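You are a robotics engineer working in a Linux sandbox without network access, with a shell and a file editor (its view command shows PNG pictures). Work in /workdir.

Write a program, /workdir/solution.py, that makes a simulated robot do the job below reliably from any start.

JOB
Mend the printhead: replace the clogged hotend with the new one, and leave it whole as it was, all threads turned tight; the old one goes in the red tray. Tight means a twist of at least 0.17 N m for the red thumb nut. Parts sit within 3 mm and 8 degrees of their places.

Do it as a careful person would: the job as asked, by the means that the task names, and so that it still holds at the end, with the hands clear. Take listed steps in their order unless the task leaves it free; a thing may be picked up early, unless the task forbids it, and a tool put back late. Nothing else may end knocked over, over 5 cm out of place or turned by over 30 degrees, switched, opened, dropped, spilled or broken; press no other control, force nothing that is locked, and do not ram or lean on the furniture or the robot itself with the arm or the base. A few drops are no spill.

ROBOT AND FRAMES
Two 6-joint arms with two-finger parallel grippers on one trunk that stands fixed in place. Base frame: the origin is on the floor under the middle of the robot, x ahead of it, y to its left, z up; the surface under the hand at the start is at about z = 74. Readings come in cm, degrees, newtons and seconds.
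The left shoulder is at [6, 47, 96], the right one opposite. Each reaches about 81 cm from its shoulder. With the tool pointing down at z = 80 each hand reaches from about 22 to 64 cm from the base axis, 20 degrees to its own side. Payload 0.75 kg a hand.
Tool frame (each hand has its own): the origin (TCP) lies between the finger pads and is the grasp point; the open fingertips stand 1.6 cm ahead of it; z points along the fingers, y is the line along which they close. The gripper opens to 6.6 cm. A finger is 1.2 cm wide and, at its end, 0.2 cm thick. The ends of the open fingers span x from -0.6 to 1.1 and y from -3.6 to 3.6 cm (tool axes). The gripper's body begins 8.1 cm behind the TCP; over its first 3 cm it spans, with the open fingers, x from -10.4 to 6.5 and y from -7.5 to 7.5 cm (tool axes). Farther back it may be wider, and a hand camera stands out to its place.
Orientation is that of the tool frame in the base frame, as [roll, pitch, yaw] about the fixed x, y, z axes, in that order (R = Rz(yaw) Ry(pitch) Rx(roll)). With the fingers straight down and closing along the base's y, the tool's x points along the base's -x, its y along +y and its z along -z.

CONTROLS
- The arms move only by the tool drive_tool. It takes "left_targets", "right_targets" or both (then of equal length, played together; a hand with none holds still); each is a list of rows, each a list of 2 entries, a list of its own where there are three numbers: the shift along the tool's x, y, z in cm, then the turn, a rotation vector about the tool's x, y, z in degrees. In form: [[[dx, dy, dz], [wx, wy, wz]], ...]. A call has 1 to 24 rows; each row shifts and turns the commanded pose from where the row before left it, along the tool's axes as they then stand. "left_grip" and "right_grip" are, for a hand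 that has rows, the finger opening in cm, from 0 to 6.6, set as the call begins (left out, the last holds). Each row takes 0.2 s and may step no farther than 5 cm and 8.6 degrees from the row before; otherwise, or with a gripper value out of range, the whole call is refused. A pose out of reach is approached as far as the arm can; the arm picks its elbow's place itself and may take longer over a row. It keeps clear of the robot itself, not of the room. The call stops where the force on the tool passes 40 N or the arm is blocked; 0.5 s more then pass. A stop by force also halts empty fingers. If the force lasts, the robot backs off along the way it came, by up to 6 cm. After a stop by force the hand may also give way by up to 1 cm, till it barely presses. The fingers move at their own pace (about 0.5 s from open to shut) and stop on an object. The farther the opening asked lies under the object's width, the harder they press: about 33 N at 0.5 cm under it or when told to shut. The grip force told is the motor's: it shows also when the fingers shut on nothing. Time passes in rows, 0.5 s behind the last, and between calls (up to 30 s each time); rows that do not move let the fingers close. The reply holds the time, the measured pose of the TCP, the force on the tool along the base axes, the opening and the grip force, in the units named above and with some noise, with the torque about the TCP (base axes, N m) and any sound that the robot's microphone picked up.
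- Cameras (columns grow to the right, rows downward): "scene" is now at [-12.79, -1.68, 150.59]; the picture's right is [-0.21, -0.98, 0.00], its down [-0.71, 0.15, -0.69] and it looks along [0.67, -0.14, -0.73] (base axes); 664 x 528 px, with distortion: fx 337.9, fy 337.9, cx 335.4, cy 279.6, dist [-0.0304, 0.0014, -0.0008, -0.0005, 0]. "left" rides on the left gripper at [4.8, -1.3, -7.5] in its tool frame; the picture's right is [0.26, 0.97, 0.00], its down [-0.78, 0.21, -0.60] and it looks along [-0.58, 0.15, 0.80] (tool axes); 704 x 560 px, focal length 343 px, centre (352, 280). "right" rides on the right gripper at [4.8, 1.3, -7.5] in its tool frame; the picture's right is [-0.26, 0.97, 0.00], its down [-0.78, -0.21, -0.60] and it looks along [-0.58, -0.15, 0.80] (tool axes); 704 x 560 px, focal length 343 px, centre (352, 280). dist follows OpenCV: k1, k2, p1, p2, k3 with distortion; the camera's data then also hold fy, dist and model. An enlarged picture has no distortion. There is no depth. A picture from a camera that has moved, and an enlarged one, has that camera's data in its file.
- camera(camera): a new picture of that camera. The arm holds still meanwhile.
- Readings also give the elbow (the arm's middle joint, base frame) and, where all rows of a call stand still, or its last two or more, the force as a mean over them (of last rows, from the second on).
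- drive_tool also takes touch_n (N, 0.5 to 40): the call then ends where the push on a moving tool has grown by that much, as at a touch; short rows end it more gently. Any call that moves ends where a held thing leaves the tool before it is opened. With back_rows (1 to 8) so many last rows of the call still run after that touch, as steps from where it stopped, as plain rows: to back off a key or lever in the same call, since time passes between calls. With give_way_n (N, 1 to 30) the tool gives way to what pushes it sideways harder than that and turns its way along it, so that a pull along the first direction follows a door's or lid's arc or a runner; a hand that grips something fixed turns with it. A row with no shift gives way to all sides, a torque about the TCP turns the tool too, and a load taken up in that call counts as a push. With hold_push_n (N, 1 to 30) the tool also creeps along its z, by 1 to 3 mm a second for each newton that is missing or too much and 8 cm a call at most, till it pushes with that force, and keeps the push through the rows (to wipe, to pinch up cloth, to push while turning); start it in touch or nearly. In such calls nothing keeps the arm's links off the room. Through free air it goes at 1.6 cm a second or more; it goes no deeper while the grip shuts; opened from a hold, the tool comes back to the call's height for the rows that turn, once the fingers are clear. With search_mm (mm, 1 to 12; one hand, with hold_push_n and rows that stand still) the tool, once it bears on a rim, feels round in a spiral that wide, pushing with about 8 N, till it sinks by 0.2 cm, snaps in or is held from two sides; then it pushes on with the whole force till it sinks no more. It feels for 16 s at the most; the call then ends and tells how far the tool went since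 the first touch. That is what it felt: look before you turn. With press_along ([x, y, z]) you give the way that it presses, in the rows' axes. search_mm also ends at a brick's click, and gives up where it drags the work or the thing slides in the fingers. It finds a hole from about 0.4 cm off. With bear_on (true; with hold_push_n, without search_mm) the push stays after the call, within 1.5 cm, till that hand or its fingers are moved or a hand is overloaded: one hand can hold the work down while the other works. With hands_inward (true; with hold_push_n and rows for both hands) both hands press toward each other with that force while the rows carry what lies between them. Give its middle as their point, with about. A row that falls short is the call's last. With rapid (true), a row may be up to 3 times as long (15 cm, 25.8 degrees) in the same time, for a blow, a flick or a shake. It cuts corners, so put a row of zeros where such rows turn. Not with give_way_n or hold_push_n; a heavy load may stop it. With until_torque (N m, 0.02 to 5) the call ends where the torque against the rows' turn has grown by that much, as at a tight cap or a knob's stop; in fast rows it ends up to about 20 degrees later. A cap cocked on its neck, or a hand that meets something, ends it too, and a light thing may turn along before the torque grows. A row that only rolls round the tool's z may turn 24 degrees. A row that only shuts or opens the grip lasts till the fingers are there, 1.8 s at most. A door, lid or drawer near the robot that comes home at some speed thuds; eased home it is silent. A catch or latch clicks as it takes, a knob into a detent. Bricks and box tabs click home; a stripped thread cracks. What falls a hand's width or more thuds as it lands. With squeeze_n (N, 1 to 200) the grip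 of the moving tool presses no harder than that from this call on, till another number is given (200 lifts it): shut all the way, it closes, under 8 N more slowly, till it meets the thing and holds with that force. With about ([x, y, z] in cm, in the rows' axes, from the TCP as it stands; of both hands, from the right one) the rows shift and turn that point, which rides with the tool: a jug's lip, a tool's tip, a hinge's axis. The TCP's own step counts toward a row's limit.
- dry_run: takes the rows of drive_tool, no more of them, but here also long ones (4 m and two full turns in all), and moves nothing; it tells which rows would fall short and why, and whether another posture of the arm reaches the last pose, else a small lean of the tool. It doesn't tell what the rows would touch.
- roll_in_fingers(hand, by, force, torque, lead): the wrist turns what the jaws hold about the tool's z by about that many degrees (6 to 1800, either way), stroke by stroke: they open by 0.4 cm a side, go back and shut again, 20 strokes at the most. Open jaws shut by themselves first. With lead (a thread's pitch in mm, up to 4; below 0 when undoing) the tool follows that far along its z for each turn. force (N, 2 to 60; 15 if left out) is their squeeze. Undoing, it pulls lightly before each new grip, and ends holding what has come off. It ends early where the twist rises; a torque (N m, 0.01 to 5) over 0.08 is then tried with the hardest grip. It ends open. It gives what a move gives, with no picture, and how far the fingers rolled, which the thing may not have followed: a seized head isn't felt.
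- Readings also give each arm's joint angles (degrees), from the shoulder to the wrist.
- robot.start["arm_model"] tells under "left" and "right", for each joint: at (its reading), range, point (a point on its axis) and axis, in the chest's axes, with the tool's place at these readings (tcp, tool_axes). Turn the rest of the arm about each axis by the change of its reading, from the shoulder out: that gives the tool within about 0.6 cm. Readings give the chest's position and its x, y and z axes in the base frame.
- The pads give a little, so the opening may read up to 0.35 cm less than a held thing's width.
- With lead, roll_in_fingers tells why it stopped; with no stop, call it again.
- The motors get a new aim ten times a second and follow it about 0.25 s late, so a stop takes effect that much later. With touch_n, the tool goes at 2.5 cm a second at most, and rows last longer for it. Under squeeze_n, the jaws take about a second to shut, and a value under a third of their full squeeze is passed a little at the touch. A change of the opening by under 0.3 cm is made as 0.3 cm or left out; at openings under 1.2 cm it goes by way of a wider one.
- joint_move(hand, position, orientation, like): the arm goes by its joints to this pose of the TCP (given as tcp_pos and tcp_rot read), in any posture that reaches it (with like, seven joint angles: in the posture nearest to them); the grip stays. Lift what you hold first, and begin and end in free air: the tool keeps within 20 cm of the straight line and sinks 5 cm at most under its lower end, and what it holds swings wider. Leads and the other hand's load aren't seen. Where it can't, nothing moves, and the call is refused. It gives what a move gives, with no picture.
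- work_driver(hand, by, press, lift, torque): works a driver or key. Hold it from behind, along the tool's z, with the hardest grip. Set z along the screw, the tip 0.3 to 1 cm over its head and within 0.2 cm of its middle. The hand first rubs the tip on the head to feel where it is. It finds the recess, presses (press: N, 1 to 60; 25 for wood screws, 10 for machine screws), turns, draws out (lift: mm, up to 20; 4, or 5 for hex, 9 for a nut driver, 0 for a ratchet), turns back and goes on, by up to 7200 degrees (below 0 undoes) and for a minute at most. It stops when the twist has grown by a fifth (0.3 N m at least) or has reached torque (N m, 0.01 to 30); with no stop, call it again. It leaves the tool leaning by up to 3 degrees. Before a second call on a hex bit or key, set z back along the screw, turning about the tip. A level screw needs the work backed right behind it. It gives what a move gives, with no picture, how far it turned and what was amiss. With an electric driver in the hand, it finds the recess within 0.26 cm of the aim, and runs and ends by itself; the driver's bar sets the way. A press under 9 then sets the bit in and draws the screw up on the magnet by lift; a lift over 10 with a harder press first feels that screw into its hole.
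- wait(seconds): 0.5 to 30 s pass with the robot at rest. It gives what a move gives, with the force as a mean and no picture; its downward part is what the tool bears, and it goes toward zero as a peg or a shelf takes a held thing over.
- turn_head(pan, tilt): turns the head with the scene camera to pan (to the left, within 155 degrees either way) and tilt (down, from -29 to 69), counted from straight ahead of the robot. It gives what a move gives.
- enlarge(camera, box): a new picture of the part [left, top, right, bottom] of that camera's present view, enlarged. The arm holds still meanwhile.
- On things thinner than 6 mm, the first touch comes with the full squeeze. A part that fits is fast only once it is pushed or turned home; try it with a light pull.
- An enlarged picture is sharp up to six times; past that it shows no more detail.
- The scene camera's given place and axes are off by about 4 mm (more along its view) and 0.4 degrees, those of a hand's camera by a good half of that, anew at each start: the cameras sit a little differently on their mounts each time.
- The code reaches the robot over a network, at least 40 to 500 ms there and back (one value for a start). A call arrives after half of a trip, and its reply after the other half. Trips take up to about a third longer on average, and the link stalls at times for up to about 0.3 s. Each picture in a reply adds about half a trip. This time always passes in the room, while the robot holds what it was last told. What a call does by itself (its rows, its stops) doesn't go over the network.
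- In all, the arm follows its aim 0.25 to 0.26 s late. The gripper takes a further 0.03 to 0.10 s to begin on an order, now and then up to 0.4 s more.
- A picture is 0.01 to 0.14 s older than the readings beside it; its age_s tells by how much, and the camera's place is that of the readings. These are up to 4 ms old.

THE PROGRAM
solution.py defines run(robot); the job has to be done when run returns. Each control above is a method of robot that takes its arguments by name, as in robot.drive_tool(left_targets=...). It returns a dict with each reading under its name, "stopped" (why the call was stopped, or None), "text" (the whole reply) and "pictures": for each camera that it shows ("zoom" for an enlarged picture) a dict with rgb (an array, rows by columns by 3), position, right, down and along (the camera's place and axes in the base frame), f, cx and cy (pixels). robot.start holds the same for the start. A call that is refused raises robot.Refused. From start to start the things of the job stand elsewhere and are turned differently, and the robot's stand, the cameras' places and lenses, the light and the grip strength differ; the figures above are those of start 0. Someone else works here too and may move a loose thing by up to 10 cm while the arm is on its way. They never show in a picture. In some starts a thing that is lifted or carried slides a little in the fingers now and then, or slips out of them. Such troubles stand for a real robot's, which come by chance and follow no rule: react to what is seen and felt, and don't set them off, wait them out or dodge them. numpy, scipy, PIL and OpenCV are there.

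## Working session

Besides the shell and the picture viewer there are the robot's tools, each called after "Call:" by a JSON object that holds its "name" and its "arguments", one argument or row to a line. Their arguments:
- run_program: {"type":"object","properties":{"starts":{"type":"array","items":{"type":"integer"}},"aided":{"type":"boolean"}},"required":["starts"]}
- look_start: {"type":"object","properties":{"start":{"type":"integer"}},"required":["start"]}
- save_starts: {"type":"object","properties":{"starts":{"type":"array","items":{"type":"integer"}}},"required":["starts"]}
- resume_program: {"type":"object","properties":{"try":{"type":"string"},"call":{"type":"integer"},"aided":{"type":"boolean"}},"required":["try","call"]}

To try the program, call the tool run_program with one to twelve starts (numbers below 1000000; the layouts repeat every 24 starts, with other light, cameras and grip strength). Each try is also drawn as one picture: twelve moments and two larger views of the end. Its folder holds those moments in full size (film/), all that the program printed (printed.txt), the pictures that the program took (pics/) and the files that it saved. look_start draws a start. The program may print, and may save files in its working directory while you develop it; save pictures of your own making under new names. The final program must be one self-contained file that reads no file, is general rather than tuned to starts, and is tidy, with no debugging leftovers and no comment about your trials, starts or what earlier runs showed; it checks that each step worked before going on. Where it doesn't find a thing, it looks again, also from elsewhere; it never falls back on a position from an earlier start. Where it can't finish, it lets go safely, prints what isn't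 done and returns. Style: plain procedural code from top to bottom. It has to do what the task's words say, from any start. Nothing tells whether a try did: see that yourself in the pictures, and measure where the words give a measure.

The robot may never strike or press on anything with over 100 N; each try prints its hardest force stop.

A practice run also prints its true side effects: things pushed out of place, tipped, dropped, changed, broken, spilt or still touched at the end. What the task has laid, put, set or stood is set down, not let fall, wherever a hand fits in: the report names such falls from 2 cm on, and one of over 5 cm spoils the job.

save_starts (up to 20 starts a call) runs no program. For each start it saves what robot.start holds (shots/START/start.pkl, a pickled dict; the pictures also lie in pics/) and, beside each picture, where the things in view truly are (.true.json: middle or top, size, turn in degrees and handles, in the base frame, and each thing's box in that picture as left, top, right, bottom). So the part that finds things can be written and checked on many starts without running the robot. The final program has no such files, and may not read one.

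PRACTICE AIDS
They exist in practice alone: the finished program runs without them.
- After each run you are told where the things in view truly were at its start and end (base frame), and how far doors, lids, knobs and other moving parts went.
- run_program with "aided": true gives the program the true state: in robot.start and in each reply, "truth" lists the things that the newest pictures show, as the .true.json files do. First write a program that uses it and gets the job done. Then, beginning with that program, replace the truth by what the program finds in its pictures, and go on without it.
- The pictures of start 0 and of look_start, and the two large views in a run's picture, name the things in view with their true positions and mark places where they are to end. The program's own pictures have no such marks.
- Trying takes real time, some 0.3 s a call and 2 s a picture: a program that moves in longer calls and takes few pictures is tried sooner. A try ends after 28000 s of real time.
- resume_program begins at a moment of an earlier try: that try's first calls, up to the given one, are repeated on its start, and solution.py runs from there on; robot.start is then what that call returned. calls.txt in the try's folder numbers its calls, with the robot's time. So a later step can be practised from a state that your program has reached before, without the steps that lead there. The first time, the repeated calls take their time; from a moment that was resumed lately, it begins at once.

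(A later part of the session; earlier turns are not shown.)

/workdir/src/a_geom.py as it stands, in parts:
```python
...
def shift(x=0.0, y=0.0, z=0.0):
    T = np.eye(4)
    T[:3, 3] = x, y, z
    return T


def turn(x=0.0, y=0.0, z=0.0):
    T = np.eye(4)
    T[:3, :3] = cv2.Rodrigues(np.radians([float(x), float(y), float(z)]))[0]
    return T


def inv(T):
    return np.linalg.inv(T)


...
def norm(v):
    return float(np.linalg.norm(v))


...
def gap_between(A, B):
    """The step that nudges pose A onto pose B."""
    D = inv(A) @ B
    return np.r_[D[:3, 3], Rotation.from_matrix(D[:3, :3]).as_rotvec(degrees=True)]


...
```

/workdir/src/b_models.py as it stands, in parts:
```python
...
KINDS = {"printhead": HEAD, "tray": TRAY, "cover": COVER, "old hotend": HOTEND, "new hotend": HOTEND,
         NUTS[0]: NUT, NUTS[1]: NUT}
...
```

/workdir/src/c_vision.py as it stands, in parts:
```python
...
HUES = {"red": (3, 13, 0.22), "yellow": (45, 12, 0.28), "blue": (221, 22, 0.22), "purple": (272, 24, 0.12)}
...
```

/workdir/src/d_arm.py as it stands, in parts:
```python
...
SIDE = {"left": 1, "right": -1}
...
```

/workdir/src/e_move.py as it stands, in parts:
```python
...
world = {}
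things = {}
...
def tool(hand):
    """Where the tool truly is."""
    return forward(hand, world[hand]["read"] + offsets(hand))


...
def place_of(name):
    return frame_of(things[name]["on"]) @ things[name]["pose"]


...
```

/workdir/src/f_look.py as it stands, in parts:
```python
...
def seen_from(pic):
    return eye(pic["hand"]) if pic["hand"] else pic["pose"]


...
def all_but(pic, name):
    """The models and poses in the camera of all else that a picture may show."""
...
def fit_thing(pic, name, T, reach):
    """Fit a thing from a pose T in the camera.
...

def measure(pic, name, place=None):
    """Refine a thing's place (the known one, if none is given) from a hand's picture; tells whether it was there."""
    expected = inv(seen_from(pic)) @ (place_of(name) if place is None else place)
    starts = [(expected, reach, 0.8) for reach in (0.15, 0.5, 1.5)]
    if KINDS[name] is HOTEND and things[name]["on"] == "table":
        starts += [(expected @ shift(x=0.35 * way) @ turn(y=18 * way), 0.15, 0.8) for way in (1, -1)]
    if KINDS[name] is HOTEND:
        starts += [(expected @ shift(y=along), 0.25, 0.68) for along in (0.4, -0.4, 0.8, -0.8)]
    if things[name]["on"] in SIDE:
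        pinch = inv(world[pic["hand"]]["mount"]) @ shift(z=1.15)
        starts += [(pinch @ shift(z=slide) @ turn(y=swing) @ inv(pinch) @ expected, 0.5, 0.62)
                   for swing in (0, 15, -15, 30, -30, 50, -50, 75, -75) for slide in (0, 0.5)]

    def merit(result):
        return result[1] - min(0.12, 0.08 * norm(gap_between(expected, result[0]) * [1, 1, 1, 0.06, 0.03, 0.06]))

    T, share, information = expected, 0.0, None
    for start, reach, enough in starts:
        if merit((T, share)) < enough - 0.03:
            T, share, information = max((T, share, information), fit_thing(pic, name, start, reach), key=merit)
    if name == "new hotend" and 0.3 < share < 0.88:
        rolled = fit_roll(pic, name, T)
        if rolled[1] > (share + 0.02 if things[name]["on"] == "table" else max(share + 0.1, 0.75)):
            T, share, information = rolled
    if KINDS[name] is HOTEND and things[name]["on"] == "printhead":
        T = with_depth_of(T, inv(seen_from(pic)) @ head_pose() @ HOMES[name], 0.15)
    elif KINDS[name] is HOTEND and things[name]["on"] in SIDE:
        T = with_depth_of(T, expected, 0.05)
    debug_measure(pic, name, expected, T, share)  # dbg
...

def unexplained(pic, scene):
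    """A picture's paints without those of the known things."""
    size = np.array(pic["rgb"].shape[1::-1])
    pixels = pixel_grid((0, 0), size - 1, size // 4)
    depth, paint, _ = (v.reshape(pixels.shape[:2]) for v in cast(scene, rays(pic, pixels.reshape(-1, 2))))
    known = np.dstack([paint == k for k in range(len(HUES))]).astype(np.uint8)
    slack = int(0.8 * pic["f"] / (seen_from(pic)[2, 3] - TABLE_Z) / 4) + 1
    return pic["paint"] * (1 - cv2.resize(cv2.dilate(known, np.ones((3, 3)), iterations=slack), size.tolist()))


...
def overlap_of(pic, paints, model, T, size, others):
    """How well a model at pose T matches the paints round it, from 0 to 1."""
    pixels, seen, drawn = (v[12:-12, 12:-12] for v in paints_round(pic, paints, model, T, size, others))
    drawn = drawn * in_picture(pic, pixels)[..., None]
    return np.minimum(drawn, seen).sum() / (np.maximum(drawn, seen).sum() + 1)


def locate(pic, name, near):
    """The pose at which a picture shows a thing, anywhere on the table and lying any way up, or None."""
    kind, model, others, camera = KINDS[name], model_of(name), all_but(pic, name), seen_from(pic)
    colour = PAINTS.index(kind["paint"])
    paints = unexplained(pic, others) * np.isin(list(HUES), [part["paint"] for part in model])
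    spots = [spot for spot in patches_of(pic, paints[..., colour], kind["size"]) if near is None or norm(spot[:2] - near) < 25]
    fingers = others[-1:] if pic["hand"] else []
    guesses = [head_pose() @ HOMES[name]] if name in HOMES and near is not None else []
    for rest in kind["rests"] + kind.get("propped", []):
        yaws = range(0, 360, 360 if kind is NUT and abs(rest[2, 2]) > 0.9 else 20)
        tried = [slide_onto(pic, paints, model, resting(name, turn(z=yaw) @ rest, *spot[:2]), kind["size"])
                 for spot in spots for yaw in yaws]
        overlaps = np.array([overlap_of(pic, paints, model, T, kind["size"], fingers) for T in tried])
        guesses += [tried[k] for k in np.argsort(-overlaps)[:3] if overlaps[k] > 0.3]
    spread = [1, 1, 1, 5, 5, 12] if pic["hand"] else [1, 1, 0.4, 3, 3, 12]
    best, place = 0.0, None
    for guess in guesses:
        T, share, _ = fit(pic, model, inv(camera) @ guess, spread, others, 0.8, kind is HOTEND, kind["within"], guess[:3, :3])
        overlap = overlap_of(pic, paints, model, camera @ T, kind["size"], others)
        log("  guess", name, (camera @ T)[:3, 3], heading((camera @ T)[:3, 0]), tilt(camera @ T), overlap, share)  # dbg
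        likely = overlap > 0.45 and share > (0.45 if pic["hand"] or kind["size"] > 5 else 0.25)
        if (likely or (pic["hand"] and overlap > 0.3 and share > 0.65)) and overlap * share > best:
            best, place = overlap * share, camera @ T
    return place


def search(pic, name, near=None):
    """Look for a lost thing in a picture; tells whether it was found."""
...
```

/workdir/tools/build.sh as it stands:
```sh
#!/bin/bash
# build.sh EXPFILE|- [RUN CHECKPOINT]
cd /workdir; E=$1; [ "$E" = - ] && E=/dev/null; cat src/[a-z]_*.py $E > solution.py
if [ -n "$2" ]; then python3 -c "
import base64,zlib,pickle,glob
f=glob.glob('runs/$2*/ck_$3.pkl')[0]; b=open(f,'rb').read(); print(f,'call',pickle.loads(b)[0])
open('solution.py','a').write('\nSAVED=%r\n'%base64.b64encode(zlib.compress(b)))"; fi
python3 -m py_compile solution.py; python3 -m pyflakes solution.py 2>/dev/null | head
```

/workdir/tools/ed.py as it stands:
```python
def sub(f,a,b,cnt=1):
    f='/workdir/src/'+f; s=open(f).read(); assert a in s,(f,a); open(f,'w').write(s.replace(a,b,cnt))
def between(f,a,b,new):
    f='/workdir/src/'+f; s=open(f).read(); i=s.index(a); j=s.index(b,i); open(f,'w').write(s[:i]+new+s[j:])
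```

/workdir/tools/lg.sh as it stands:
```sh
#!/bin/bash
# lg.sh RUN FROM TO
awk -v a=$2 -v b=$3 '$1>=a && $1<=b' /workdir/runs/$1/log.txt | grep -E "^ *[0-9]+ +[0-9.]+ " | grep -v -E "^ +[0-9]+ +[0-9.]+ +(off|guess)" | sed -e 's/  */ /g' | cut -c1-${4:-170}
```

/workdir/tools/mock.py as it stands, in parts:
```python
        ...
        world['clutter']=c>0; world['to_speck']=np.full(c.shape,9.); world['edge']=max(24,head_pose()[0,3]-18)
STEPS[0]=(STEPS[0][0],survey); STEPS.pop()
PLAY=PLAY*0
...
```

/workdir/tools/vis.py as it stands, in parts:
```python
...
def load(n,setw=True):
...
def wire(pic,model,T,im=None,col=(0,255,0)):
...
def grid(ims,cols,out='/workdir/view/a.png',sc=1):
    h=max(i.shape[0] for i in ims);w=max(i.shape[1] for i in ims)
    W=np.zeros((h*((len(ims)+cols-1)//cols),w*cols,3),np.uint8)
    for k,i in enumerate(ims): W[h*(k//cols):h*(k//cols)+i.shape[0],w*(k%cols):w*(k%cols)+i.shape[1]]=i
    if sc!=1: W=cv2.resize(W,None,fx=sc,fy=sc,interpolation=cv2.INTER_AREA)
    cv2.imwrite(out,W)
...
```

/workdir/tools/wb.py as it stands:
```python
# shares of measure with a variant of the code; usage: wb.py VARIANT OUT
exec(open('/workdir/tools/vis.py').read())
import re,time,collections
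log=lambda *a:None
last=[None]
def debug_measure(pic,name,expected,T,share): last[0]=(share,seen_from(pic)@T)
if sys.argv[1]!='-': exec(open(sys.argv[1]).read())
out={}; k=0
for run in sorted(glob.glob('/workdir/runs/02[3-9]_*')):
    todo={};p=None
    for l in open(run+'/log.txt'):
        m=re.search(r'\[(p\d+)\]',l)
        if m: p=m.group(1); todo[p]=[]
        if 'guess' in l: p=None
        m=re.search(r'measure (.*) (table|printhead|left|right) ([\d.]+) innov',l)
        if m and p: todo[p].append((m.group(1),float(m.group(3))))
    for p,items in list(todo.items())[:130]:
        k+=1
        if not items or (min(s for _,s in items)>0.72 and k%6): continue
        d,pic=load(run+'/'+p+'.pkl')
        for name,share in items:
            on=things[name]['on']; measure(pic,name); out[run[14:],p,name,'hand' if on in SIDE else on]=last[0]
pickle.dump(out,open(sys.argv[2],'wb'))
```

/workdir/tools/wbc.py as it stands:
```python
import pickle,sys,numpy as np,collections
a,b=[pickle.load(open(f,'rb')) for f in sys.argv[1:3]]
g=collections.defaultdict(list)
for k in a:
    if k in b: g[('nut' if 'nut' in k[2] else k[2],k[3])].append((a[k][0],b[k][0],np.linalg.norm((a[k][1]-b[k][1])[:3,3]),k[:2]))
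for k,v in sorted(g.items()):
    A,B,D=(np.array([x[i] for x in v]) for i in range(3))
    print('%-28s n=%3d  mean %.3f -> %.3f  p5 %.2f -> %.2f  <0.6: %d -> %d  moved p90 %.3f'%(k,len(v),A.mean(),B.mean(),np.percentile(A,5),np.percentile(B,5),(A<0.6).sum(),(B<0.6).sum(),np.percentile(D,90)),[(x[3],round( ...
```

View /workdir/view/a.png

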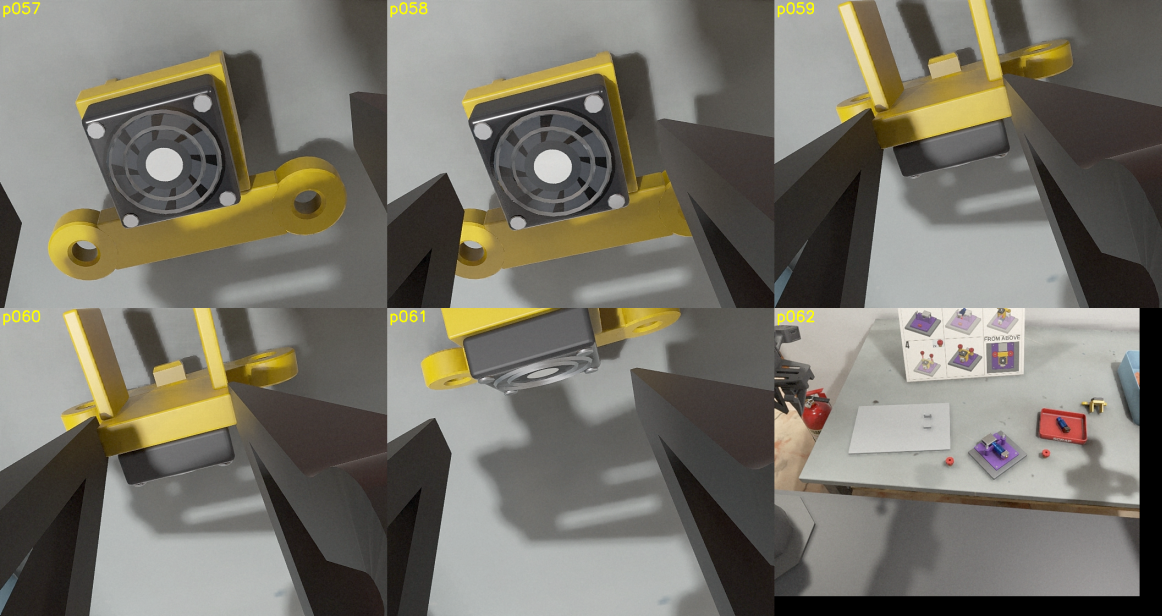

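```bash
cd /workdir && tools/lg.sh 027_start52 250 318 170 | grep -v "  off \|guess\|^ *File\|^    [a-z]" | cut -c1-170 | head -90; cat > /tmp/t5.py <<'E'
exec(open('/workdir/tools/vis.py').read())
d,pic=load('027_start52/p059'); name='cover'
expected = inv(seen_from(pic)) @ place_of(name)
pinch = inv(world[pic["hand"]]["mount"]) @ shift(z=1.15)
for sw in range(-180,180,15):
    r=[fit_thing(pic,name,pinch @ shift(z=slide) @ turn(y=sw) @ inv(pinch) @ expected,0.5) for slide in (0,0.5,1.0)]
    print(sw,[round(x[1],2) for x in r], gap_between(expected,max(r,key=lambda x:x[1])[0]))
E
python3 /tmp/t5.py
```

```text
 250 380.6 [p057]
 250 380.6 measure cover table 0.94 innov [ 0. 0.12 0.02 0.04 -0.35 -0.14] [ 61.71 -34.35 76.35]
 251 381.7 r 1 {'right_grip': 4.470000000000001} pos [ 61.85 -34.23 80.57] spin 12 F [1.5, 1.9, 2.5] Tz -0.01 gap 4.45 0N 
 252 381.7 [p058]
 252 381.7 measure cover table 0.96 innov [ 0.11 -0.03 -0.04 0.09 0.23 0.26] [ 61.69 -34.47 76.31]
 253 382.8 r 1 pos [ 61.64 -34.3 79.5 ] spin 11 F [13.9, 2.8, -2.8] Tz 0.00 gap 4.45 0N 
 254 384.2 r 4 pos [ 61.63 -34.39 77.31] spin 11 F [-0.9, 0.3, 1.9] Tz -0.02 gap 4.45 0N 
 255 385.0 r 1 pos [ 61.64 -34.42 77.34] spin 11 F [-0.8, -1.0, -0.8] Tz -0.02 gap 4.45 0N 
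 256 386.2 r 1 {'squeeze_n': 22, 'right_grip': 0.0} pos [ 61.64 -34.39 77.34] spin 11 F [-3.6, -0.7, 0.3] Tz 0.02 gap 3.45 19N 
 257 387.4 r 3 pos [ 61.71 -34.39 78.48] spin 11 F [1.5, 0.5, -4.5] Tz 0.02 gap 3.45 20N 
 258 389.2 r 4 pos [ 61.73 -34.36 80.84] spin 11 F [4.7, 1.3, -4.5] Tz 0.03 gap 3.41 20N 
 259 389.2 [p059]
 259 389.2 measure cover right 0.28 innov [ -0.09 -0.04 -0.37 -27.74 -0.4 2.54] [ 61.76 -34.37 79.44]
 259 389.2 MISHAP the cover is not seen in the fingers Traceback (most recent call last):
 260 392.7 r 4 pos [ 61.65 -34.38 82.83] spin 11 F [2.7, 0.7, -4.3] Tz -0.01 gap 3.41 19N 
 261 393.5 r 1 pos [ 61.25 -34.41 80.88] spin 11 F [-0.1, 0.1, 2.2] Tz -0.01 gap 3.41 20N 
 262 393.5 [p060]
 262 393.5 measure cover right 0.34 innov [ -0.09 -0.2 -0.46 -33.4 -1.44 1.57] [ 61.03 -34.42 79.3 ]
 263 397.1 r 3 pos [ 61.94 -34.25 79.95] spin 11 F [-1.9, 0.2, 8.1] Tz -0.04 gap 3.41 19N 
 264 399.0 r 6 pos [ 62.36 -34.23 79.83] spin 11 F [-3.6, -1.0, 19.1] Tz 0.08 gap 3.41 20N 
 264 399.0 set down at [0.9 0.2 2.24]
 265 399.9 r 1 {'right_grip': 4.470000000000001} pos [ 61.51 -34.46 77.6 ] spin 12 F [-1.0, 0.1, 1.5] Tz 0.01 gap 4.51 0N 
 266 401.5 r 5 pos [ 61.69 -34.45 81.08] spin 12 F [1.3, 0.3, -5.0] Tz 0.01 gap 4.51 0N 
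 267 401.5 [p061]
 267 401.5 measure cover table 0.07 innov [-0.03 -0.17 -0.06 0.1 -0.54 2.11] [ 62.29 -34.26 78.73]
 267 401.5 measure cover table 0.80 innov [ 0. 0.02 -0.01 0.03 -0.01 -0.08] [ 59.4 -34.33 76.46]
 267 401.5 MISHAP the cover is not where it was Traceback (most recent call last):
 268 404.0 r 1 pos [ 61.74 -34.52 81.13] spin 12 F [8.1, 1.2, 0.0] Tz -0.01 gap 4.51 0N 
 269 404.8 r 1 {'right_grip': 4.51} pos [ 61.74 -34.52 81.13] spin 12 F [8.5, 1.7, -0.6] Tz 0.02 gap 4.51 0N 
 270 406.4 r 5 pos [ 61.73 -34.51 84.56] spin 12 F [2.9, 0.4, -4.0] Tz -0.03 gap 4.51 0N 
 271 407.8 r 4 pos [ 61.73 -34.51 89.01] spin 12 F [1.9, 0.2, -3.9] Tz 0.01 gap 4.51 0N 
 272 411.0 r 13 pos [ 27.74 -42.5 102.04] spin 11 F [3.9, 0.1, 1.3] Tz 0.02 gap 4.51 0N 
 275 412.1 [p062]
 276 417.0 r 12 {'right_grip': 6.6} pos [ 54.06 -33.94 83.95] spin 1 F [-8.8, -2.9, 0.8] Tz -0.03 gap 6.60 0N 
 277 417.0 [p063]
 277 417.0 measure cover table 0.68 innov [ 0. 0. -0. -0.02 -0.01 -0. ] [ 59.61 -34.28 76.65]
 277 417.0 hold cover right 3.47 15.22 lean 3.73 3.00 [ 61.5 -34.5 76.74] tilt 55.70 55.00
 278 421.4 r 4 {'right_grip': 6.6} pos [ 60.4 -34.34 83.65] spin 10 F [-11.9, -2.1, 0.4] Tz -0.01 gap 6.60 0N 
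 279 421.4 [p064]
 279 421.4 measure cover table 0.78 innov [ 0.05 -0.02 -0.22 0.45 -0.22 0.08] [ 59.42 -34.34 76.54]
 280 423.1 r 3 {'right_grip': 4.470000000000001} pos [ 59.47 -34.22 80.94] spin 11 F [14.7, 2.5, -2.8] Tz -0.02 gap 4.50 0N 
 281 423.1 [p065]
 281 423.1 measure cover table 0.71 innov [-0.03 -0.02 -0.01 0.28 -0.06 -0.2 ] [ 59.4 -34.31 76.55]
 282 424.2 r 1 pos [ 59.59 -34.25 79.91] spin 11 F [1.0, -0.2, 2.9] Tz -0.02 gap 4.50 0N 
 283 425.8 r 5 pos [ 59.17 -34.32 77.46] spin 11 F [-6.1, -2.0, 2.4] Tz -0.01 gap 4.50 0N 
 284 426.5 r 1 pos [ 59.74 -34.07 77.92] spin 11 F [0.3, -0.1, -5.4] Tz 0.00 gap 4.50 0N 
 285 427.3 r 1 pos [ 59.56 -34.21 77.85] spin 11 F [13.5, 3.4, -4.0] Tz 0.00 gap 4.50 0N 
 286 428.1 r 1 pos [ 59.48 -34.28 77.8 ] spin 11 F [-2.5, -0.6, -1.3] Tz 0.02 gap 4.50 0N 
 287 429.3 r 1 {'squeeze_n': 22, 'right_grip': 0.0} pos [ 59.54 -34.26 77.81] spin 11 F [-2.5, -0.2, 0.3] Tz 0.00 gap 3.43 19N 
 288 430.5 r 3 pos [ 59.4 -34.3 78.77] spin 11 F [4.2, 1.3, -4.8] Tz 0.00 gap 3.43 19N 
 289 432.3 r 5 pos [ 59.4 -34.31 80.83] spin 11 F [2.1, 0.5, -5.5] Tz -0.01 gap 3.43 19N 
 290 432.3 [p066]
 290 432.3 measure cover right 0.87 innov [-0.05 0.09 0.04 -1.4 -0.26 0.18] [ 59.33 -34.33 79.58]
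 291 433.8 r 3 pos [ 59.29 -34.34 83.1 ] spin 11 F [2.2, 0.7, -4.6] Tz -0.04 gap 3.43 18N 
 292 437.2 r 14 pos [ 61.45 -34.49 83.08] spin 101 F [-11.2, -2.4, 0.1] Tz 0.02 gap 3.43 19N 
 293 438.0 r 1 pos [ 61.64 -34.67 81.36] spin 102 F [1.1, 0.8, 1.5] Tz 0.00 gap 3.43 19N 
 294 438.0 [p067]
 294 438.0 measure cover right 0.75 innov [-0. -0.01 0. 0.01 0.07 -0.08] [ 61.64 -34.63 80.08]
 295 439.5 r 3 pos [ 61.52 -34.56 79.55] spin 101 F [1.8, 0.4, 1.7] Tz 0.01 gap 3.43 19N 
 296 440.9 r 4 pos [ 61.4 -34.38 78.46] spin 101 F [1.7, -0.3, 2.0] Tz 0.03 gap 3.43 18N 
 297 442.0 r 3 pos [ 61.47 -34.51 78. ] spin 101 F [-6.0, -1.8, 1.9] Tz -0.02 gap 3.43 19N 
 298 442.8 r 1 pos [ 61.5 -34.47 77.85] spin 101 F [-11.3, -1.3, 6.2] Tz 0.01 gap 3.43 19N 
 298 442.8 set down at [ 0.03 0.05 -0.19]
 299 444.4 r 1 {'right_grip': 4.470000000000001} pos [ 61.52 -34.54 77.93] spin 101 F [-3.2, -0.9, 0.9] Tz -0.01 gap 4.43 0N 
 300 445.9 r 5 pos [ 61.54 -34.77 81.41] spin 101 F [1.8, 0.6, -4.0] Tz -0.01 gap 4.43 0N 
 301 445.9 [p068]
 301 445.9 measure cover table 0.77 innov [ 0.02 0.04 0.08 -0.78 0.96 -1.28] [ 61.51 -34.53 76.56]
 301 445.9 hold cover right 3.47 11.32 lean 31.82 24.00 [37.77 -3.57 78.4 ] tilt 55.82 0.00
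 302 447.2 r 1 pos [ 61.44 -34.81 82.44] spin 101 F [2.3, -0.4, -3.9] Tz -0.05 gap 4.43 0N 
 303 448.9 r 6 {'right_grip': 6.6} pos [ 61.43 -38.42 82.38] spin 79 F [13.3, -1.7, -3.1] Tz 0.11 gap 6.60 0N 
 304 448.9 [p069]
 304 448.9 measure cover table 0.98 innov [ 0.04 0.03 -0.02 -0.29 0.27 0.49] [ 61.48 -34.53 76.53]
 305 450.2 r 2 {'right_grip': 4.470000000000001} pos [ 61.23 -36.24 80.02] spin 77 F [-0.6, 0.0, 2.3] Tz 0.10 gap 4.49 0N 
 306 450.2 [p070]
 306 450.2 measure cover table 0.88 innov [ 0.04 0.11 -0.03 0.19 -0.36 -0.23] [ 61.43 -34.56 76.42]
 307 451.2 r 1 pos [ 61.42 -36.37 79.24] spin 77 F [-8.7, 0.3, 2.2] Tz 0.02 gap 4.49 0N 
 308 452.7 r 5 pos [ 61.52 -35.16 77.43] spin 77 F [-10.2, -0.1, 2.5] Tz -0.09 gap 4.49 0N 
 309 453.5 r 1 pos [ 61.47 -35.25 77.35] spin 77 F [12.8, -0.7, -4.3] Tz -0.09 gap 4.49 0N 
 310 454.3 r 1 pos [ 61.45 -35.25 77.4 ] spin 77 F [-1.5, 0.1, -1.3] Tz -0.11 gap 4.49 0N 
 311 455.5 r 1 {'squeeze_n': 22, 'right_grip': 0.0} pos [ 61.42 -35.24 77.4 ] spin 77 F [-1.7, 0.8, -0.3] Tz -0.14 gap 3.43 19N 
 312 456.7 r 3 pos [ 61.36 -35.25 78.33] spin 77 F [12.2, 0.4, -5.4] Tz -0.10 gap 3.43 19N 
 313 458.3 r 5 pos [ 61.29 -35.25 80.57] spin 79 F [1.1, 0.3, -4.5] Tz -0.14 gap 3.43 19N 
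 314 458.3 [p071]
 314 458.3 measure cover right 0.78 innov [-0.02 -0.01 -0.02 -0.14 0.05 0.23] [ 61.3 -34.53 79.64]
 315 459.9 r 4 pos [ 61.24 -35.32 85.53] spin 82 F [1.1, -0.3, -4.4] Tz -0.12 gap 3.43 19N 
 316 464.9 r 22 pos [37.6 -4.02 85.43] spin 17 F [-3.4, -4.5, 1.9] Tz -0.07 gap 3.43 18N 
 317 464.9 [p072]
 317 464.9 measure printhead printhead 0.96 innov [-0.06 0.17 0.06 -0.12 -0.04 0.24] [38.68 -2.61 74.06]
 317 464.9 measure cover right 0.76 innov [-0. -0.03 0.01 0.02 -0.06 0.11] ('home', [0.25, -0.18, 5.88, 0.79, -0.69, 0.34])
 317 464.9 == checkpoint over cover cpu 28 
-180 [0.07, 0.07, 0.08] [  -0.05   -0.03   -1.31 -178.96   -0.71    0.62]
-165 [0.04, 0.23, 0.26] [ -0.1   -0.27  -1.49 162.69   3.79   0.05]
-150 [0.17, 0.18, 0.18] [ -0.06  -0.27  -0.83 149.5    1.87   2.18]
-135 [0.12, 0.12, 0.11] [  0.1    0.18  -0.58 130.95   1.99   1.8 ]
-120 [0.19, 0.07, 0.09] [ -0.02   0.08   0.03 122.98   0.27   2.86]
-105 [0.05, 0.17, 0.14] [  0.03  -0.32  -0.75 104.84   1.11   1.98]
-90 [0.1, 0.07, 0.07] [ 0.11 -0.06  0.06 89.33 -1.13 -1.56]
-75 [0.12, 0.13, 0.15] [-0.07  0.01 -1.2  73.61  8.32  2.9 ]
-60 [0.1, 0.12, 0.12] [-0.1  -0.02 -0.76 61.83  5.32  2.98]
-45 [0.09, 0.11, 0.1] [-0.03  0.13 -0.64 46.78  5.34 -0.64]
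-30 [0.1, 0.09, 0.15] [ 0.01  0.28 -1.17 31.8   2.59 -2.64]
-15 [0.1, 0.09, 0.09] [-0.06 -0.06  0.32 21.56  0.01  1.81]
0 [0.1, 0.11, 0.13] [ 0.01 -0.07 -1.29 -1.2  -1.24 -1.72]
15 [0.24, 0.18, 0.15] [ -0.11   0.01   0.08 -19.53  -1.83   1.29]
30 [0.29, 0.28, 0.36] [ -0.09  -0.08  -0.79 -35.36  -2.42   0.47]
45 [0.21, 0.25, 0.33] [ -0.08  -0.31  -1.02 -45.4   -1.83   1.16]
60 [0.14, 0.3, 0.32] [ -0.11   0.26  -1.16 -63.52  -1.9    1.53]
75 [0.15, 0.19, 0.3] [ -0.09   0.39  -1.53 -74.29  -2.01   0.94]
90 [0.16, 0.23, 0.32] [ -0.12   0.28  -1.5  -95.1   -1.97   1.79]
105 [0.17, 0.22, 0.21] [   0.02    0.06   -1.15 -103.38    0.14   -0.74]
120 [0.13, 0.15, 0.2] [  -0.11    0.5    -1.26 -118.4    -1.86    1.6 ]
135 [0.06, 0.06, 0.07] [   0.03   -0.17   -1.03 -134.76    0.73   -1.23]
150 [0.06, 0.07, 0.14] [   0.1    -0.41   -1.05 -149.19   -2.89   -5.49]
165 [0.07, 0.09, 0.12] [  -0.08   -0.12   -1.08 -165.58   -2.73    1.69]
```

```bash
cd /workdir && cat > /tmp/t5.py <<'E'
exec(open('/workdir/tools/vis.py').read())
import time
ims=[]
for n in ('027_start52/p059','027_start52/p060'):
    d,pic=load(n); name='cover'; kind=KINDS[name]; t0=time.time()
    pinch=tool('right')@shift(z=1.15)
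    steps=[(x,z,sw) for sw in range(-105,106,15) for x in (-1.2,-0.6,0,0.6,1.2) for z in (-0.5,0,0.5,1,1.5)]
    tried=[pinch@shift(x,0,z)@turn(y=sw)@inv(pinch)@place_of(name) for x,z,sw in steps]
    fingers=all_but(pic,name)[-1:]
    paints=pic['paint']*np.isin(list(HUES),['yellow'])
    ov=np.array([overlap_of(pic,paints,kind['model'],T,kind['size'],fingers) for T in tried])
    print(time.time()-t0)
    res=[]
    for k in np.argsort(-ov)[:6]:
        r=fit_thing(pic,name,inv(seen_from(pic))@tried[k],0.5); res.append(r)
        print(steps[k],ov[k],r[1],gap_between(things[name]['pose'],world['right']['mount']@r[0]))
    ims.append(wire(pic,kind['model'],max(res,key=lambda r:r[1])[0]))
    print([(t['centre'],t.get('tilt'),t['yaw']) for t in d['truth'] if t['name']=='fan cover'], tool('right')[:3,3])
grid(ims,2)
E
python3 /tmp/t5.py
```

```text
0.6416788101196289
(1.2, 1, 75) 0.74264216 0.7154471544715447 [ -0.05  -0.75  -1.87 -75.79  -2.04   1.  ]
(1.2, 1.5, 75) 0.6577668 0.7065217391304348 [ -0.05  -0.75  -1.87 -75.8   -2.05   1.  ]
(0.6, 1.5, 75) 0.64616597 0.7018970189701897 [ -0.05  -0.74  -1.87 -75.79  -2.06   1.  ]
(0.6, 1.5, 90) 0.6089745 0.6918918918918919 [ -0.05  -0.61  -1.89 -77.82  -2.02   0.9 ]
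(0, 1.5, 90) 0.6064827 0.37567567567567567 [ -0.05  -0.11  -2.   -85.1   -2.27   0.17]
(1.2, 0.5, 75) 0.59319234 0.5126903553299492 [ -0.16  -1.31  -0.79 -73.44   0.17   5.74]
[([60.8, -34.6, 77.2], 76, -89.0)] [ 61.74 -34.39  80.84]
0.6321253776550293
(1.2, 1, 75) 0.7417049 0.7289972899728997 [ -0.05  -0.75  -1.87 -75.79  -2.04   0.97]
(1.2, 1.5, 75) 0.6554308 0.7344173441734417 [ -0.05  -0.75  -1.87 -75.8   -2.05   0.96]
(0.6, 1.5, 75) 0.6489439 0.7181571815718157 [ -0.05  -0.75  -1.87 -75.8   -2.05   0.96]
(0.6, 1.5, 90) 0.61245686 0.7142857142857143 [ -0.05  -0.61  -1.89 -77.82  -2.     0.91]
(0, 1.5, 90) 0.606887 0.628032345013477 [ -0.05  -0.56  -1.89 -78.62  -1.94   0.86]
(1.2, 0.5, 75) 0.60264516 0.5216284987277354 [ -0.16  -1.31  -0.79 -73.44   0.19   5.7 ]
[([60.2, -34.7, 77.1], 77, -89.0)] [ 61.19 -34.44  80.79]
```

View /workdir/view/a.png

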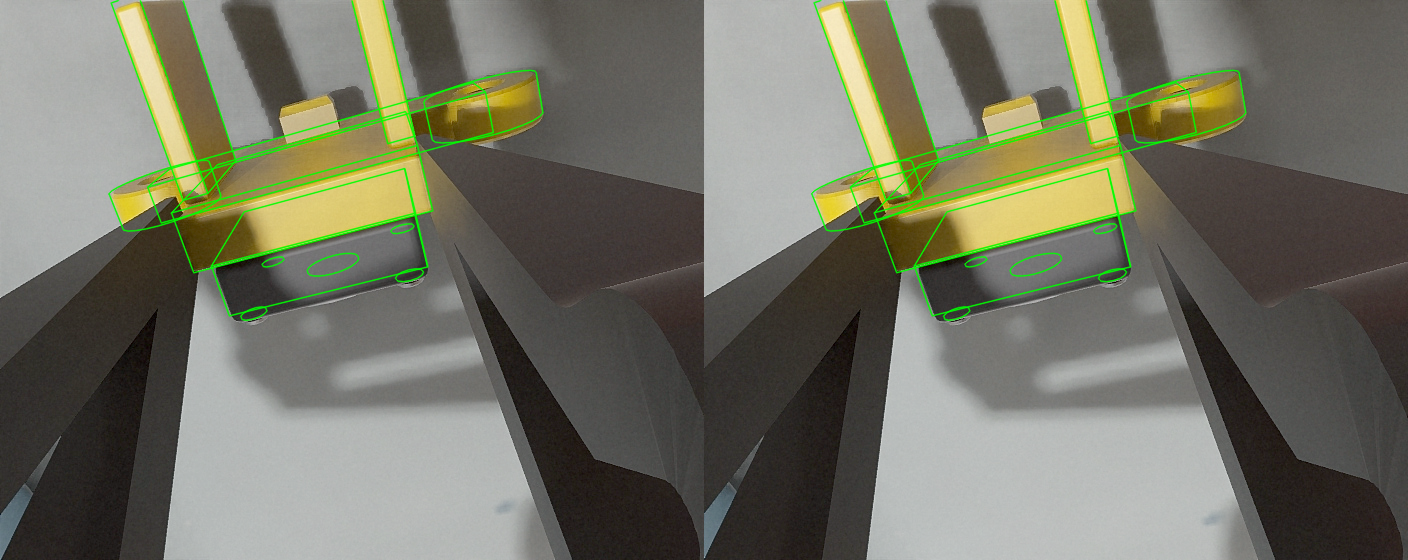

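```bash
cd /workdir && cp src/f_look.py /tmp/f_before.py && python3 - <<'E'
exec(open('tools/ed.py').read())
sub('f_look.py','''    if things[name]["on"] in SIDE:
        pinch = inv(world[pic["hand"]]["mount"]) @ shift(z=1.15)
        starts += [(pinch @ shift(z=slide) @ turn(y=swing) @ inv(pinch) @ expected, 0.5, 0.62)
                   for swing in (0, 15, -15, 30, -30, 50, -50, 75, -75) for slide in (0, 0.5)]
''','')
sub('f_look.py','''    if name == "new hotend" and 0.3 <''','''    if things[name]["on"] in SIDE and merit((T, share)) < 0.6:
        T, share, information = max([(T, share, information)] + [fit_thing(pic, name, start, 0.5) for start in slipped(pic, name)], key=merit)
    if name == "new hotend" and 0.3 <''')
sub('f_look.py','''def measure(pic, name, place=None):''','''def slipped(pic, name):
    """The likeliest poses in the camera of a held part that has slid or swung between the fingers."""
    kind, pinch, fingers = KINDS[name], tool(pic["hand"]) @ shift(z=1.15), all_but(pic, name)[-1:]
    tried = [pinch @ shift(x, 0, z) @ turn(y=swing) @ inv(pinch) @ place_of(name)
             for swing in range(-105, 106, 15) for x in np.linspace(-1.2, 1.2, 5) for z in np.linspace(-0.5, 1.5, 5)]
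    overlaps = [overlap_of(pic, own_paints(pic, kind["model"], []), kind["model"], T, kind["size"], fingers) for T in tried]
    return [inv(seen_from(pic)) @ tried[k] for k in np.argsort(overlaps)[-10:]]


def measure(pic, name, place=None):''')
sub('f_look.py','''    overlaps = [overlap_of(pic, own_paints(pic, kind["model"], []), kind["model"], T, kind["size"], fingers) for T in tried]
''','''    paints = unexplained(pic, kind["model"], fingers)
    overlaps = [overlap_of(pic, paints, kind["model"], T, kind["size"], fingers) for T in tried]
''')
sub('f_look.py','''def unexplained(pic, scene):
    """A picture's paints without those of the known things."""''','''def unexplained(pic, model, scene):
    """Where a picture has a model's paints, leaving out those of the things in a scene."""''')
sub('f_look.py','''    return pic["paint"] * (1 - cv2.resize(cv2.dilate(known, np.ones((3, 3)), iterations=slack), size.tolist()))''',
'''    wanted = np.isin(list(HUES), [part["paint"] for part in model])
    return pic["paint"] * wanted * (1 - cv2.resize(cv2.dilate(known, np.ones((3, 3)), iterations=slack), size.tolist()))''')
sub('f_look.py','''    paints = unexplained(pic, others) * np.isin(list(HUES), [part["paint"] for part in model])
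''','''    paints = unexplained(pic, model, others)
''')
E
cat > /tmp/t6.py <<'E'
exec(open('/workdir/tools/vis.py').read())
import re
log=lambda *a:None
last=[None]
def debug_measure(pic,name,expected,T,share): last[0]=(share,gap_between(expected,T))
for run in sorted(glob.glob('/workdir/runs/0[12]*_*')):
    if run[14:17]<'019' or not glob.glob(run+'/log.txt'): continue
    p=None
    for l in open(run+'/log.txt'):
        m=re.search(r'\[(p\d+)\]',l)
        if m: p=m.group(1)
        m=re.search(r'measure (.*) (left|right) ([\d.]+) innov \[(.*?)\]',l)
        if m:
            innov=np.array(m.group(4).split(),float)
            if norm(innov[:3])>0.35 or norm(innov[3:])>9 or float(m.group(3))<0.6:
                try: d,pic=load(run+'/'+p+'.pkl'); measure(pic,m.group(1))
                except Exception as e: print(run,p,e); continue
                print(run[14:],p,m.group(1),m.group(3),innov.round(1),'now %.2f'%last[0][0],last[0][1].round(1))
E
python3 /tmp/t6.py
```

```text
019_start8 p053 new hotend 0.61 [ -0.1  -0.    0.1   5.1 -15.3  -1.3] now 0.66 [-0.   0.   0.   3.6  0.9  1.8]
019_start8 p054 new hotend 0.33 [  0.2  -0.1   0.4   4.4 -39.6   1.6] now 0.85 [  0.1  -0.    0.1  12.2 -84.4 -20.9]
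019_start8 p055 new hotend 0.32 [  0.1  -0.1   0.2   4.  -39.2   2.4] now 0.79 [  0.    0.   -0.   12.2 -82.5 -20.2]
019_start8 p056 new hotend 0.32 [ 0.  -0.   0.2  0.6 27.8  3.1] now 0.77 [  0.    0.   -0.   12.2 -84.3 -20.9]
019_start8 p057 new hotend 0.31 [  0.1  -0.    0.2   3.9 -36.3   3.2] now 0.81 [  0.1  -0.    0.1  12.3 -84.4 -21.2]
019_start8 p058 new hotend 0.30 [ 0.  -0.   0.2  0.5 27.8  3.2] now 0.80 [  0.    0.   -0.   12.2 -84.4 -20.9]
019_start8 p059 new hotend 0.31 [  0.3  -0.1   0.4   4.8 -39.8   1. ] now 0.80 [  0.    0.   -0.   12.3 -84.3 -20.8]
021_start10 p062 cover 0.89 [ -0.    0.1  -0.4 -13.4   0.1   0.1] now 0.89 [ -0.    0.1  -0.5 -13.5   0.1   0.1]
021_start10 p063 cover 0.73 [  0.    0.   -0.3 -14.4  -0.7  -1.5] now 0.76 [  0.   -0.   -0.3 -14.6  -0.7  -1.7]
021_start21 p058 new hotend 0.68 [ -0.   -0.    0.2   6.3 -82.2  -3.9] now 0.66 [-0.2  0.1 -0.1 11.3  8.2 -0.9]
022_start3 p060 cover 0.61 [ 0.1 -0.3 -0.  12.6 -0.4 -1.1] now 0.64 [ 0.   0.  -0.1  4.2 -0.6  0.3]
022_start3 p061 cover 0.64 [ -0.    0.3  -0.2 -16.1   0.1   0.8] now 0.61 [-0.   0.2 -0.1 -3.3 -0.1  0.7]
023_start21 p059 new hotend 0.56 [-0.   0.   0.   0.2  2.7 -1.2] now 0.59 [ 0.   0.   0.   0.1 -0.4 -0. ]
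023_start21 p070 first nut 0.87 [ 0.2  0.  -0.3  0.  -0.   0. ] now 0.88 [ 0.2  0.  -0.3 -0.  -0.   0. ]
023_start26 p022 first nut 0.83 [-0.  -0.  -0.4 -0.   0.  -0. ] now 0.83 [-0.1 -0.  -0.4 -0.   0.   0. ]
023_start26 p064 first nut 0.90 [ 0.  -0.1 -0.4  0.   0.  -0. ] now 0.91 [ 0.  -0.1 -0.4  0.  -0.  -0. ]
023_start28 p051 new hotend 0.91 [ 0.3 -0.3 -0.   1.7 -1.4 -0.3] now 0.91 [ 0.3 -0.3 -0.   1.8 -1.4 -0.3]
023_start28 p065 first nut 0.90 [ 0.2 -0.1 -0.3 -0.  -0.  -0. ] now 0.87 [ 0.2 -0.1 -0.4 -0.  -0.  -0. ]
023_start29 p033 second nut 0.89 [-0.1  0.1 -0.4 -0.   0.  -0. ] now 0.89 [-0.1  0.1 -0.4 -0.   0.  -0. ]
023_start29 p080 first nut 0.97 [ 0.2 -0.3 -0.1  0.   0.   0. ] now 0.96 [ 0.2 -0.3 -0.1  0.   0.   0. ]
023_start29 p081 first nut 0.88 [-0.   0.4  0.2 -0.   0.  -0. ] now 0.90 [-0.   0.4  0.2 -0.   0.  -0. ]
024_start30 p076 first nut 0.89 [ 0.2 -0.2 -0.3  0.  -0.   0. ] now 0.89 [ 0.1 -0.2 -0.3  0.  -0.   0. ]
024_start31 p041 old hotend 0.62 [  0.2  -0.1  -0.5 -45.   -3.4  -4.7] now 0.77 [ 0.  -0.  -0.  -0.1 -0.1  0.1]
024_start31 p042 old hotend 0.61 [  0.    0.2  -0.2 -34.9  -4.   -2.8] now 0.76 [-0.1 -0.6  0.8 54.2  2.2  2.8]
024_start31 p043 old hotend 0.64 [-0.2 -0.7  0.5 76.   2.9  5.9] now 0.99 [-0.1 -0.8  0.2 79.4  6.8  7.6]
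024_start33 p074 first nut 0.92 [ 0.1 -0.1 -0.4  0.   0.   0. ] now 0.89 [ 0.1 -0.1 -0.3  0.   0.  -0. ]
024_start33 p085 second nut 0.84 [ 0.2 -0.  -0.4 -0.  -0.  -0. ] now 0.83 [ 0.2 -0.  -0.4 -0.  -0.   0. ]
024_start33 p086 second nut 0.95 [-0.2  0.1  0.3  0.   0.  -0. ] now 0.96 [-0.2  0.1  0.3  0.   0.  -0. ]
024_start35 p050 new hotend 0.73 [-0.   0.   0.   8.5 -5.5 -0.6] now 0.72 [-0.   0.   0.   8.3 -5.6 -0.5]
024_start35 p063 first nut 0.84 [ 0.2 -0.1 -0.4 -0.  -0.  -0. ] now 0.85 [ 0.2 -0.1 -0.4 -0.  -0.   0. ]
024_start36 p074 first nut 0.81 [ 0.2 -0.1 -0.4  0.  -0.   0. ] now 0.82 [ 0.2 -0.1 -0.4  0.  -0.   0. ]
024_start36 p080 first nut 0.85 [ 0.1 -0.2 -0.3  0.  -0.  -0. ] now 0.86 [ 0.1 -0.2 -0.3  0.  -0.  -0. ]
025_start40 p071 first nut 0.89 [-0.1  0.  -0.4 -0.   0.   0. ] now 0.89 [-0.1  0.  -0.4  0.   0.   0. ]
025_start41 p061 first nut 0.85 [ 0.1 -0.  -0.4 -0.   0.  -0. ] now 0.84 [ 0.1 -0.  -0.4 -0.  -0.   0. ]
027_start25 p067 first nut 0.82 [ 0.1  0.  -0.4 -0.  -0.   0. ] now 0.83 [ 0.1  0.1 -0.3 -0.  -0.  -0. ]
027_start25 p079 second nut 0.83 [ 0.2 -0.1 -0.3 -0.  -0.   0. ] now 0.82 [ 0.2 -0.1 -0.3 -0.  -0.  -0. ]
027_start52 p059 cover 0.28 [ -0.1  -0.   -0.4 -27.7  -0.4   2.5] now 0.72 [ -0.1  -0.7  -1.9 -75.8  -2.    1. ]
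027_start52 p060 cover 0.34 [ -0.1  -0.2  -0.5 -33.4  -1.4   1.6] now 0.73 [ -0.1  -0.7  -1.9 -75.8  -2.    1. ]
027_start52 p079 first nut 0.84 [ 0.2 -0.3 -0.2 -0.  -0.  -0. ] now 0.84 [ 0.1 -0.3 -0.1 -0.  -0.  -0. ]
```

```bash
cd /workdir && sed -i 's/^STEPS\[0\]=(STEPS\[0\]\[0\],survey); STEPS.pop()/STEPS[:3]=[("survey",survey)]; STEPS.pop()/' tools/mock.py && timeout 400 python3 tools/mock.py 0 5 10 2>&1 | cut -c1-200; tools/build.sh -
```

```text
layout 0     drag left 3.00 lean 8.00 by [-9.  1.  0.] clear 2.80 1.75 4.73
    drag left 3.00 lean 8.00 by [ 9. -1.  0.] clear 1.75 1.75 0.21
The printhead is mended.
   sim 412 s, 223 calls, cpu 2.2 left over [0. 0.] cov:l0/0 old:l32/32 new:l0/0 cov:l0/0 fir:l0/0 sec:l0/0
layout 5     drag left 3.00 lean 0.00 by [-5.  1.  0.] clear 2.75 2.00 2.65
    drag left 3.00 lean 0.00 by [ 5. -1.  0.] clear 2.15 2.00 0.10
The printhead is mended.
   sim 441 s, 243 calls, cpu 6.6 left over [-0.  0.] cov:l0/0 old:l0/0 old:r8/8 new:l0/0 cov:l0/0 fir:l0/0 sec:l0/0
layout 10     drag left 3.00 lean 0.00 by [-3.  3.  0.] clear 6.84 4.30 2.16
    drag left 3.00 lean 0.00 by [ 3. -3.  0.] clear 4.30 4.30 0.04
The printhead is mended.
   sim 439 s, 244 calls, cpu 7.2 left over [-0.  0.] cov:l0/0 old:l12/12 old:r0/0 new:l0/0 cov:l0/0 fir:l0/0 sec:l0/0
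```

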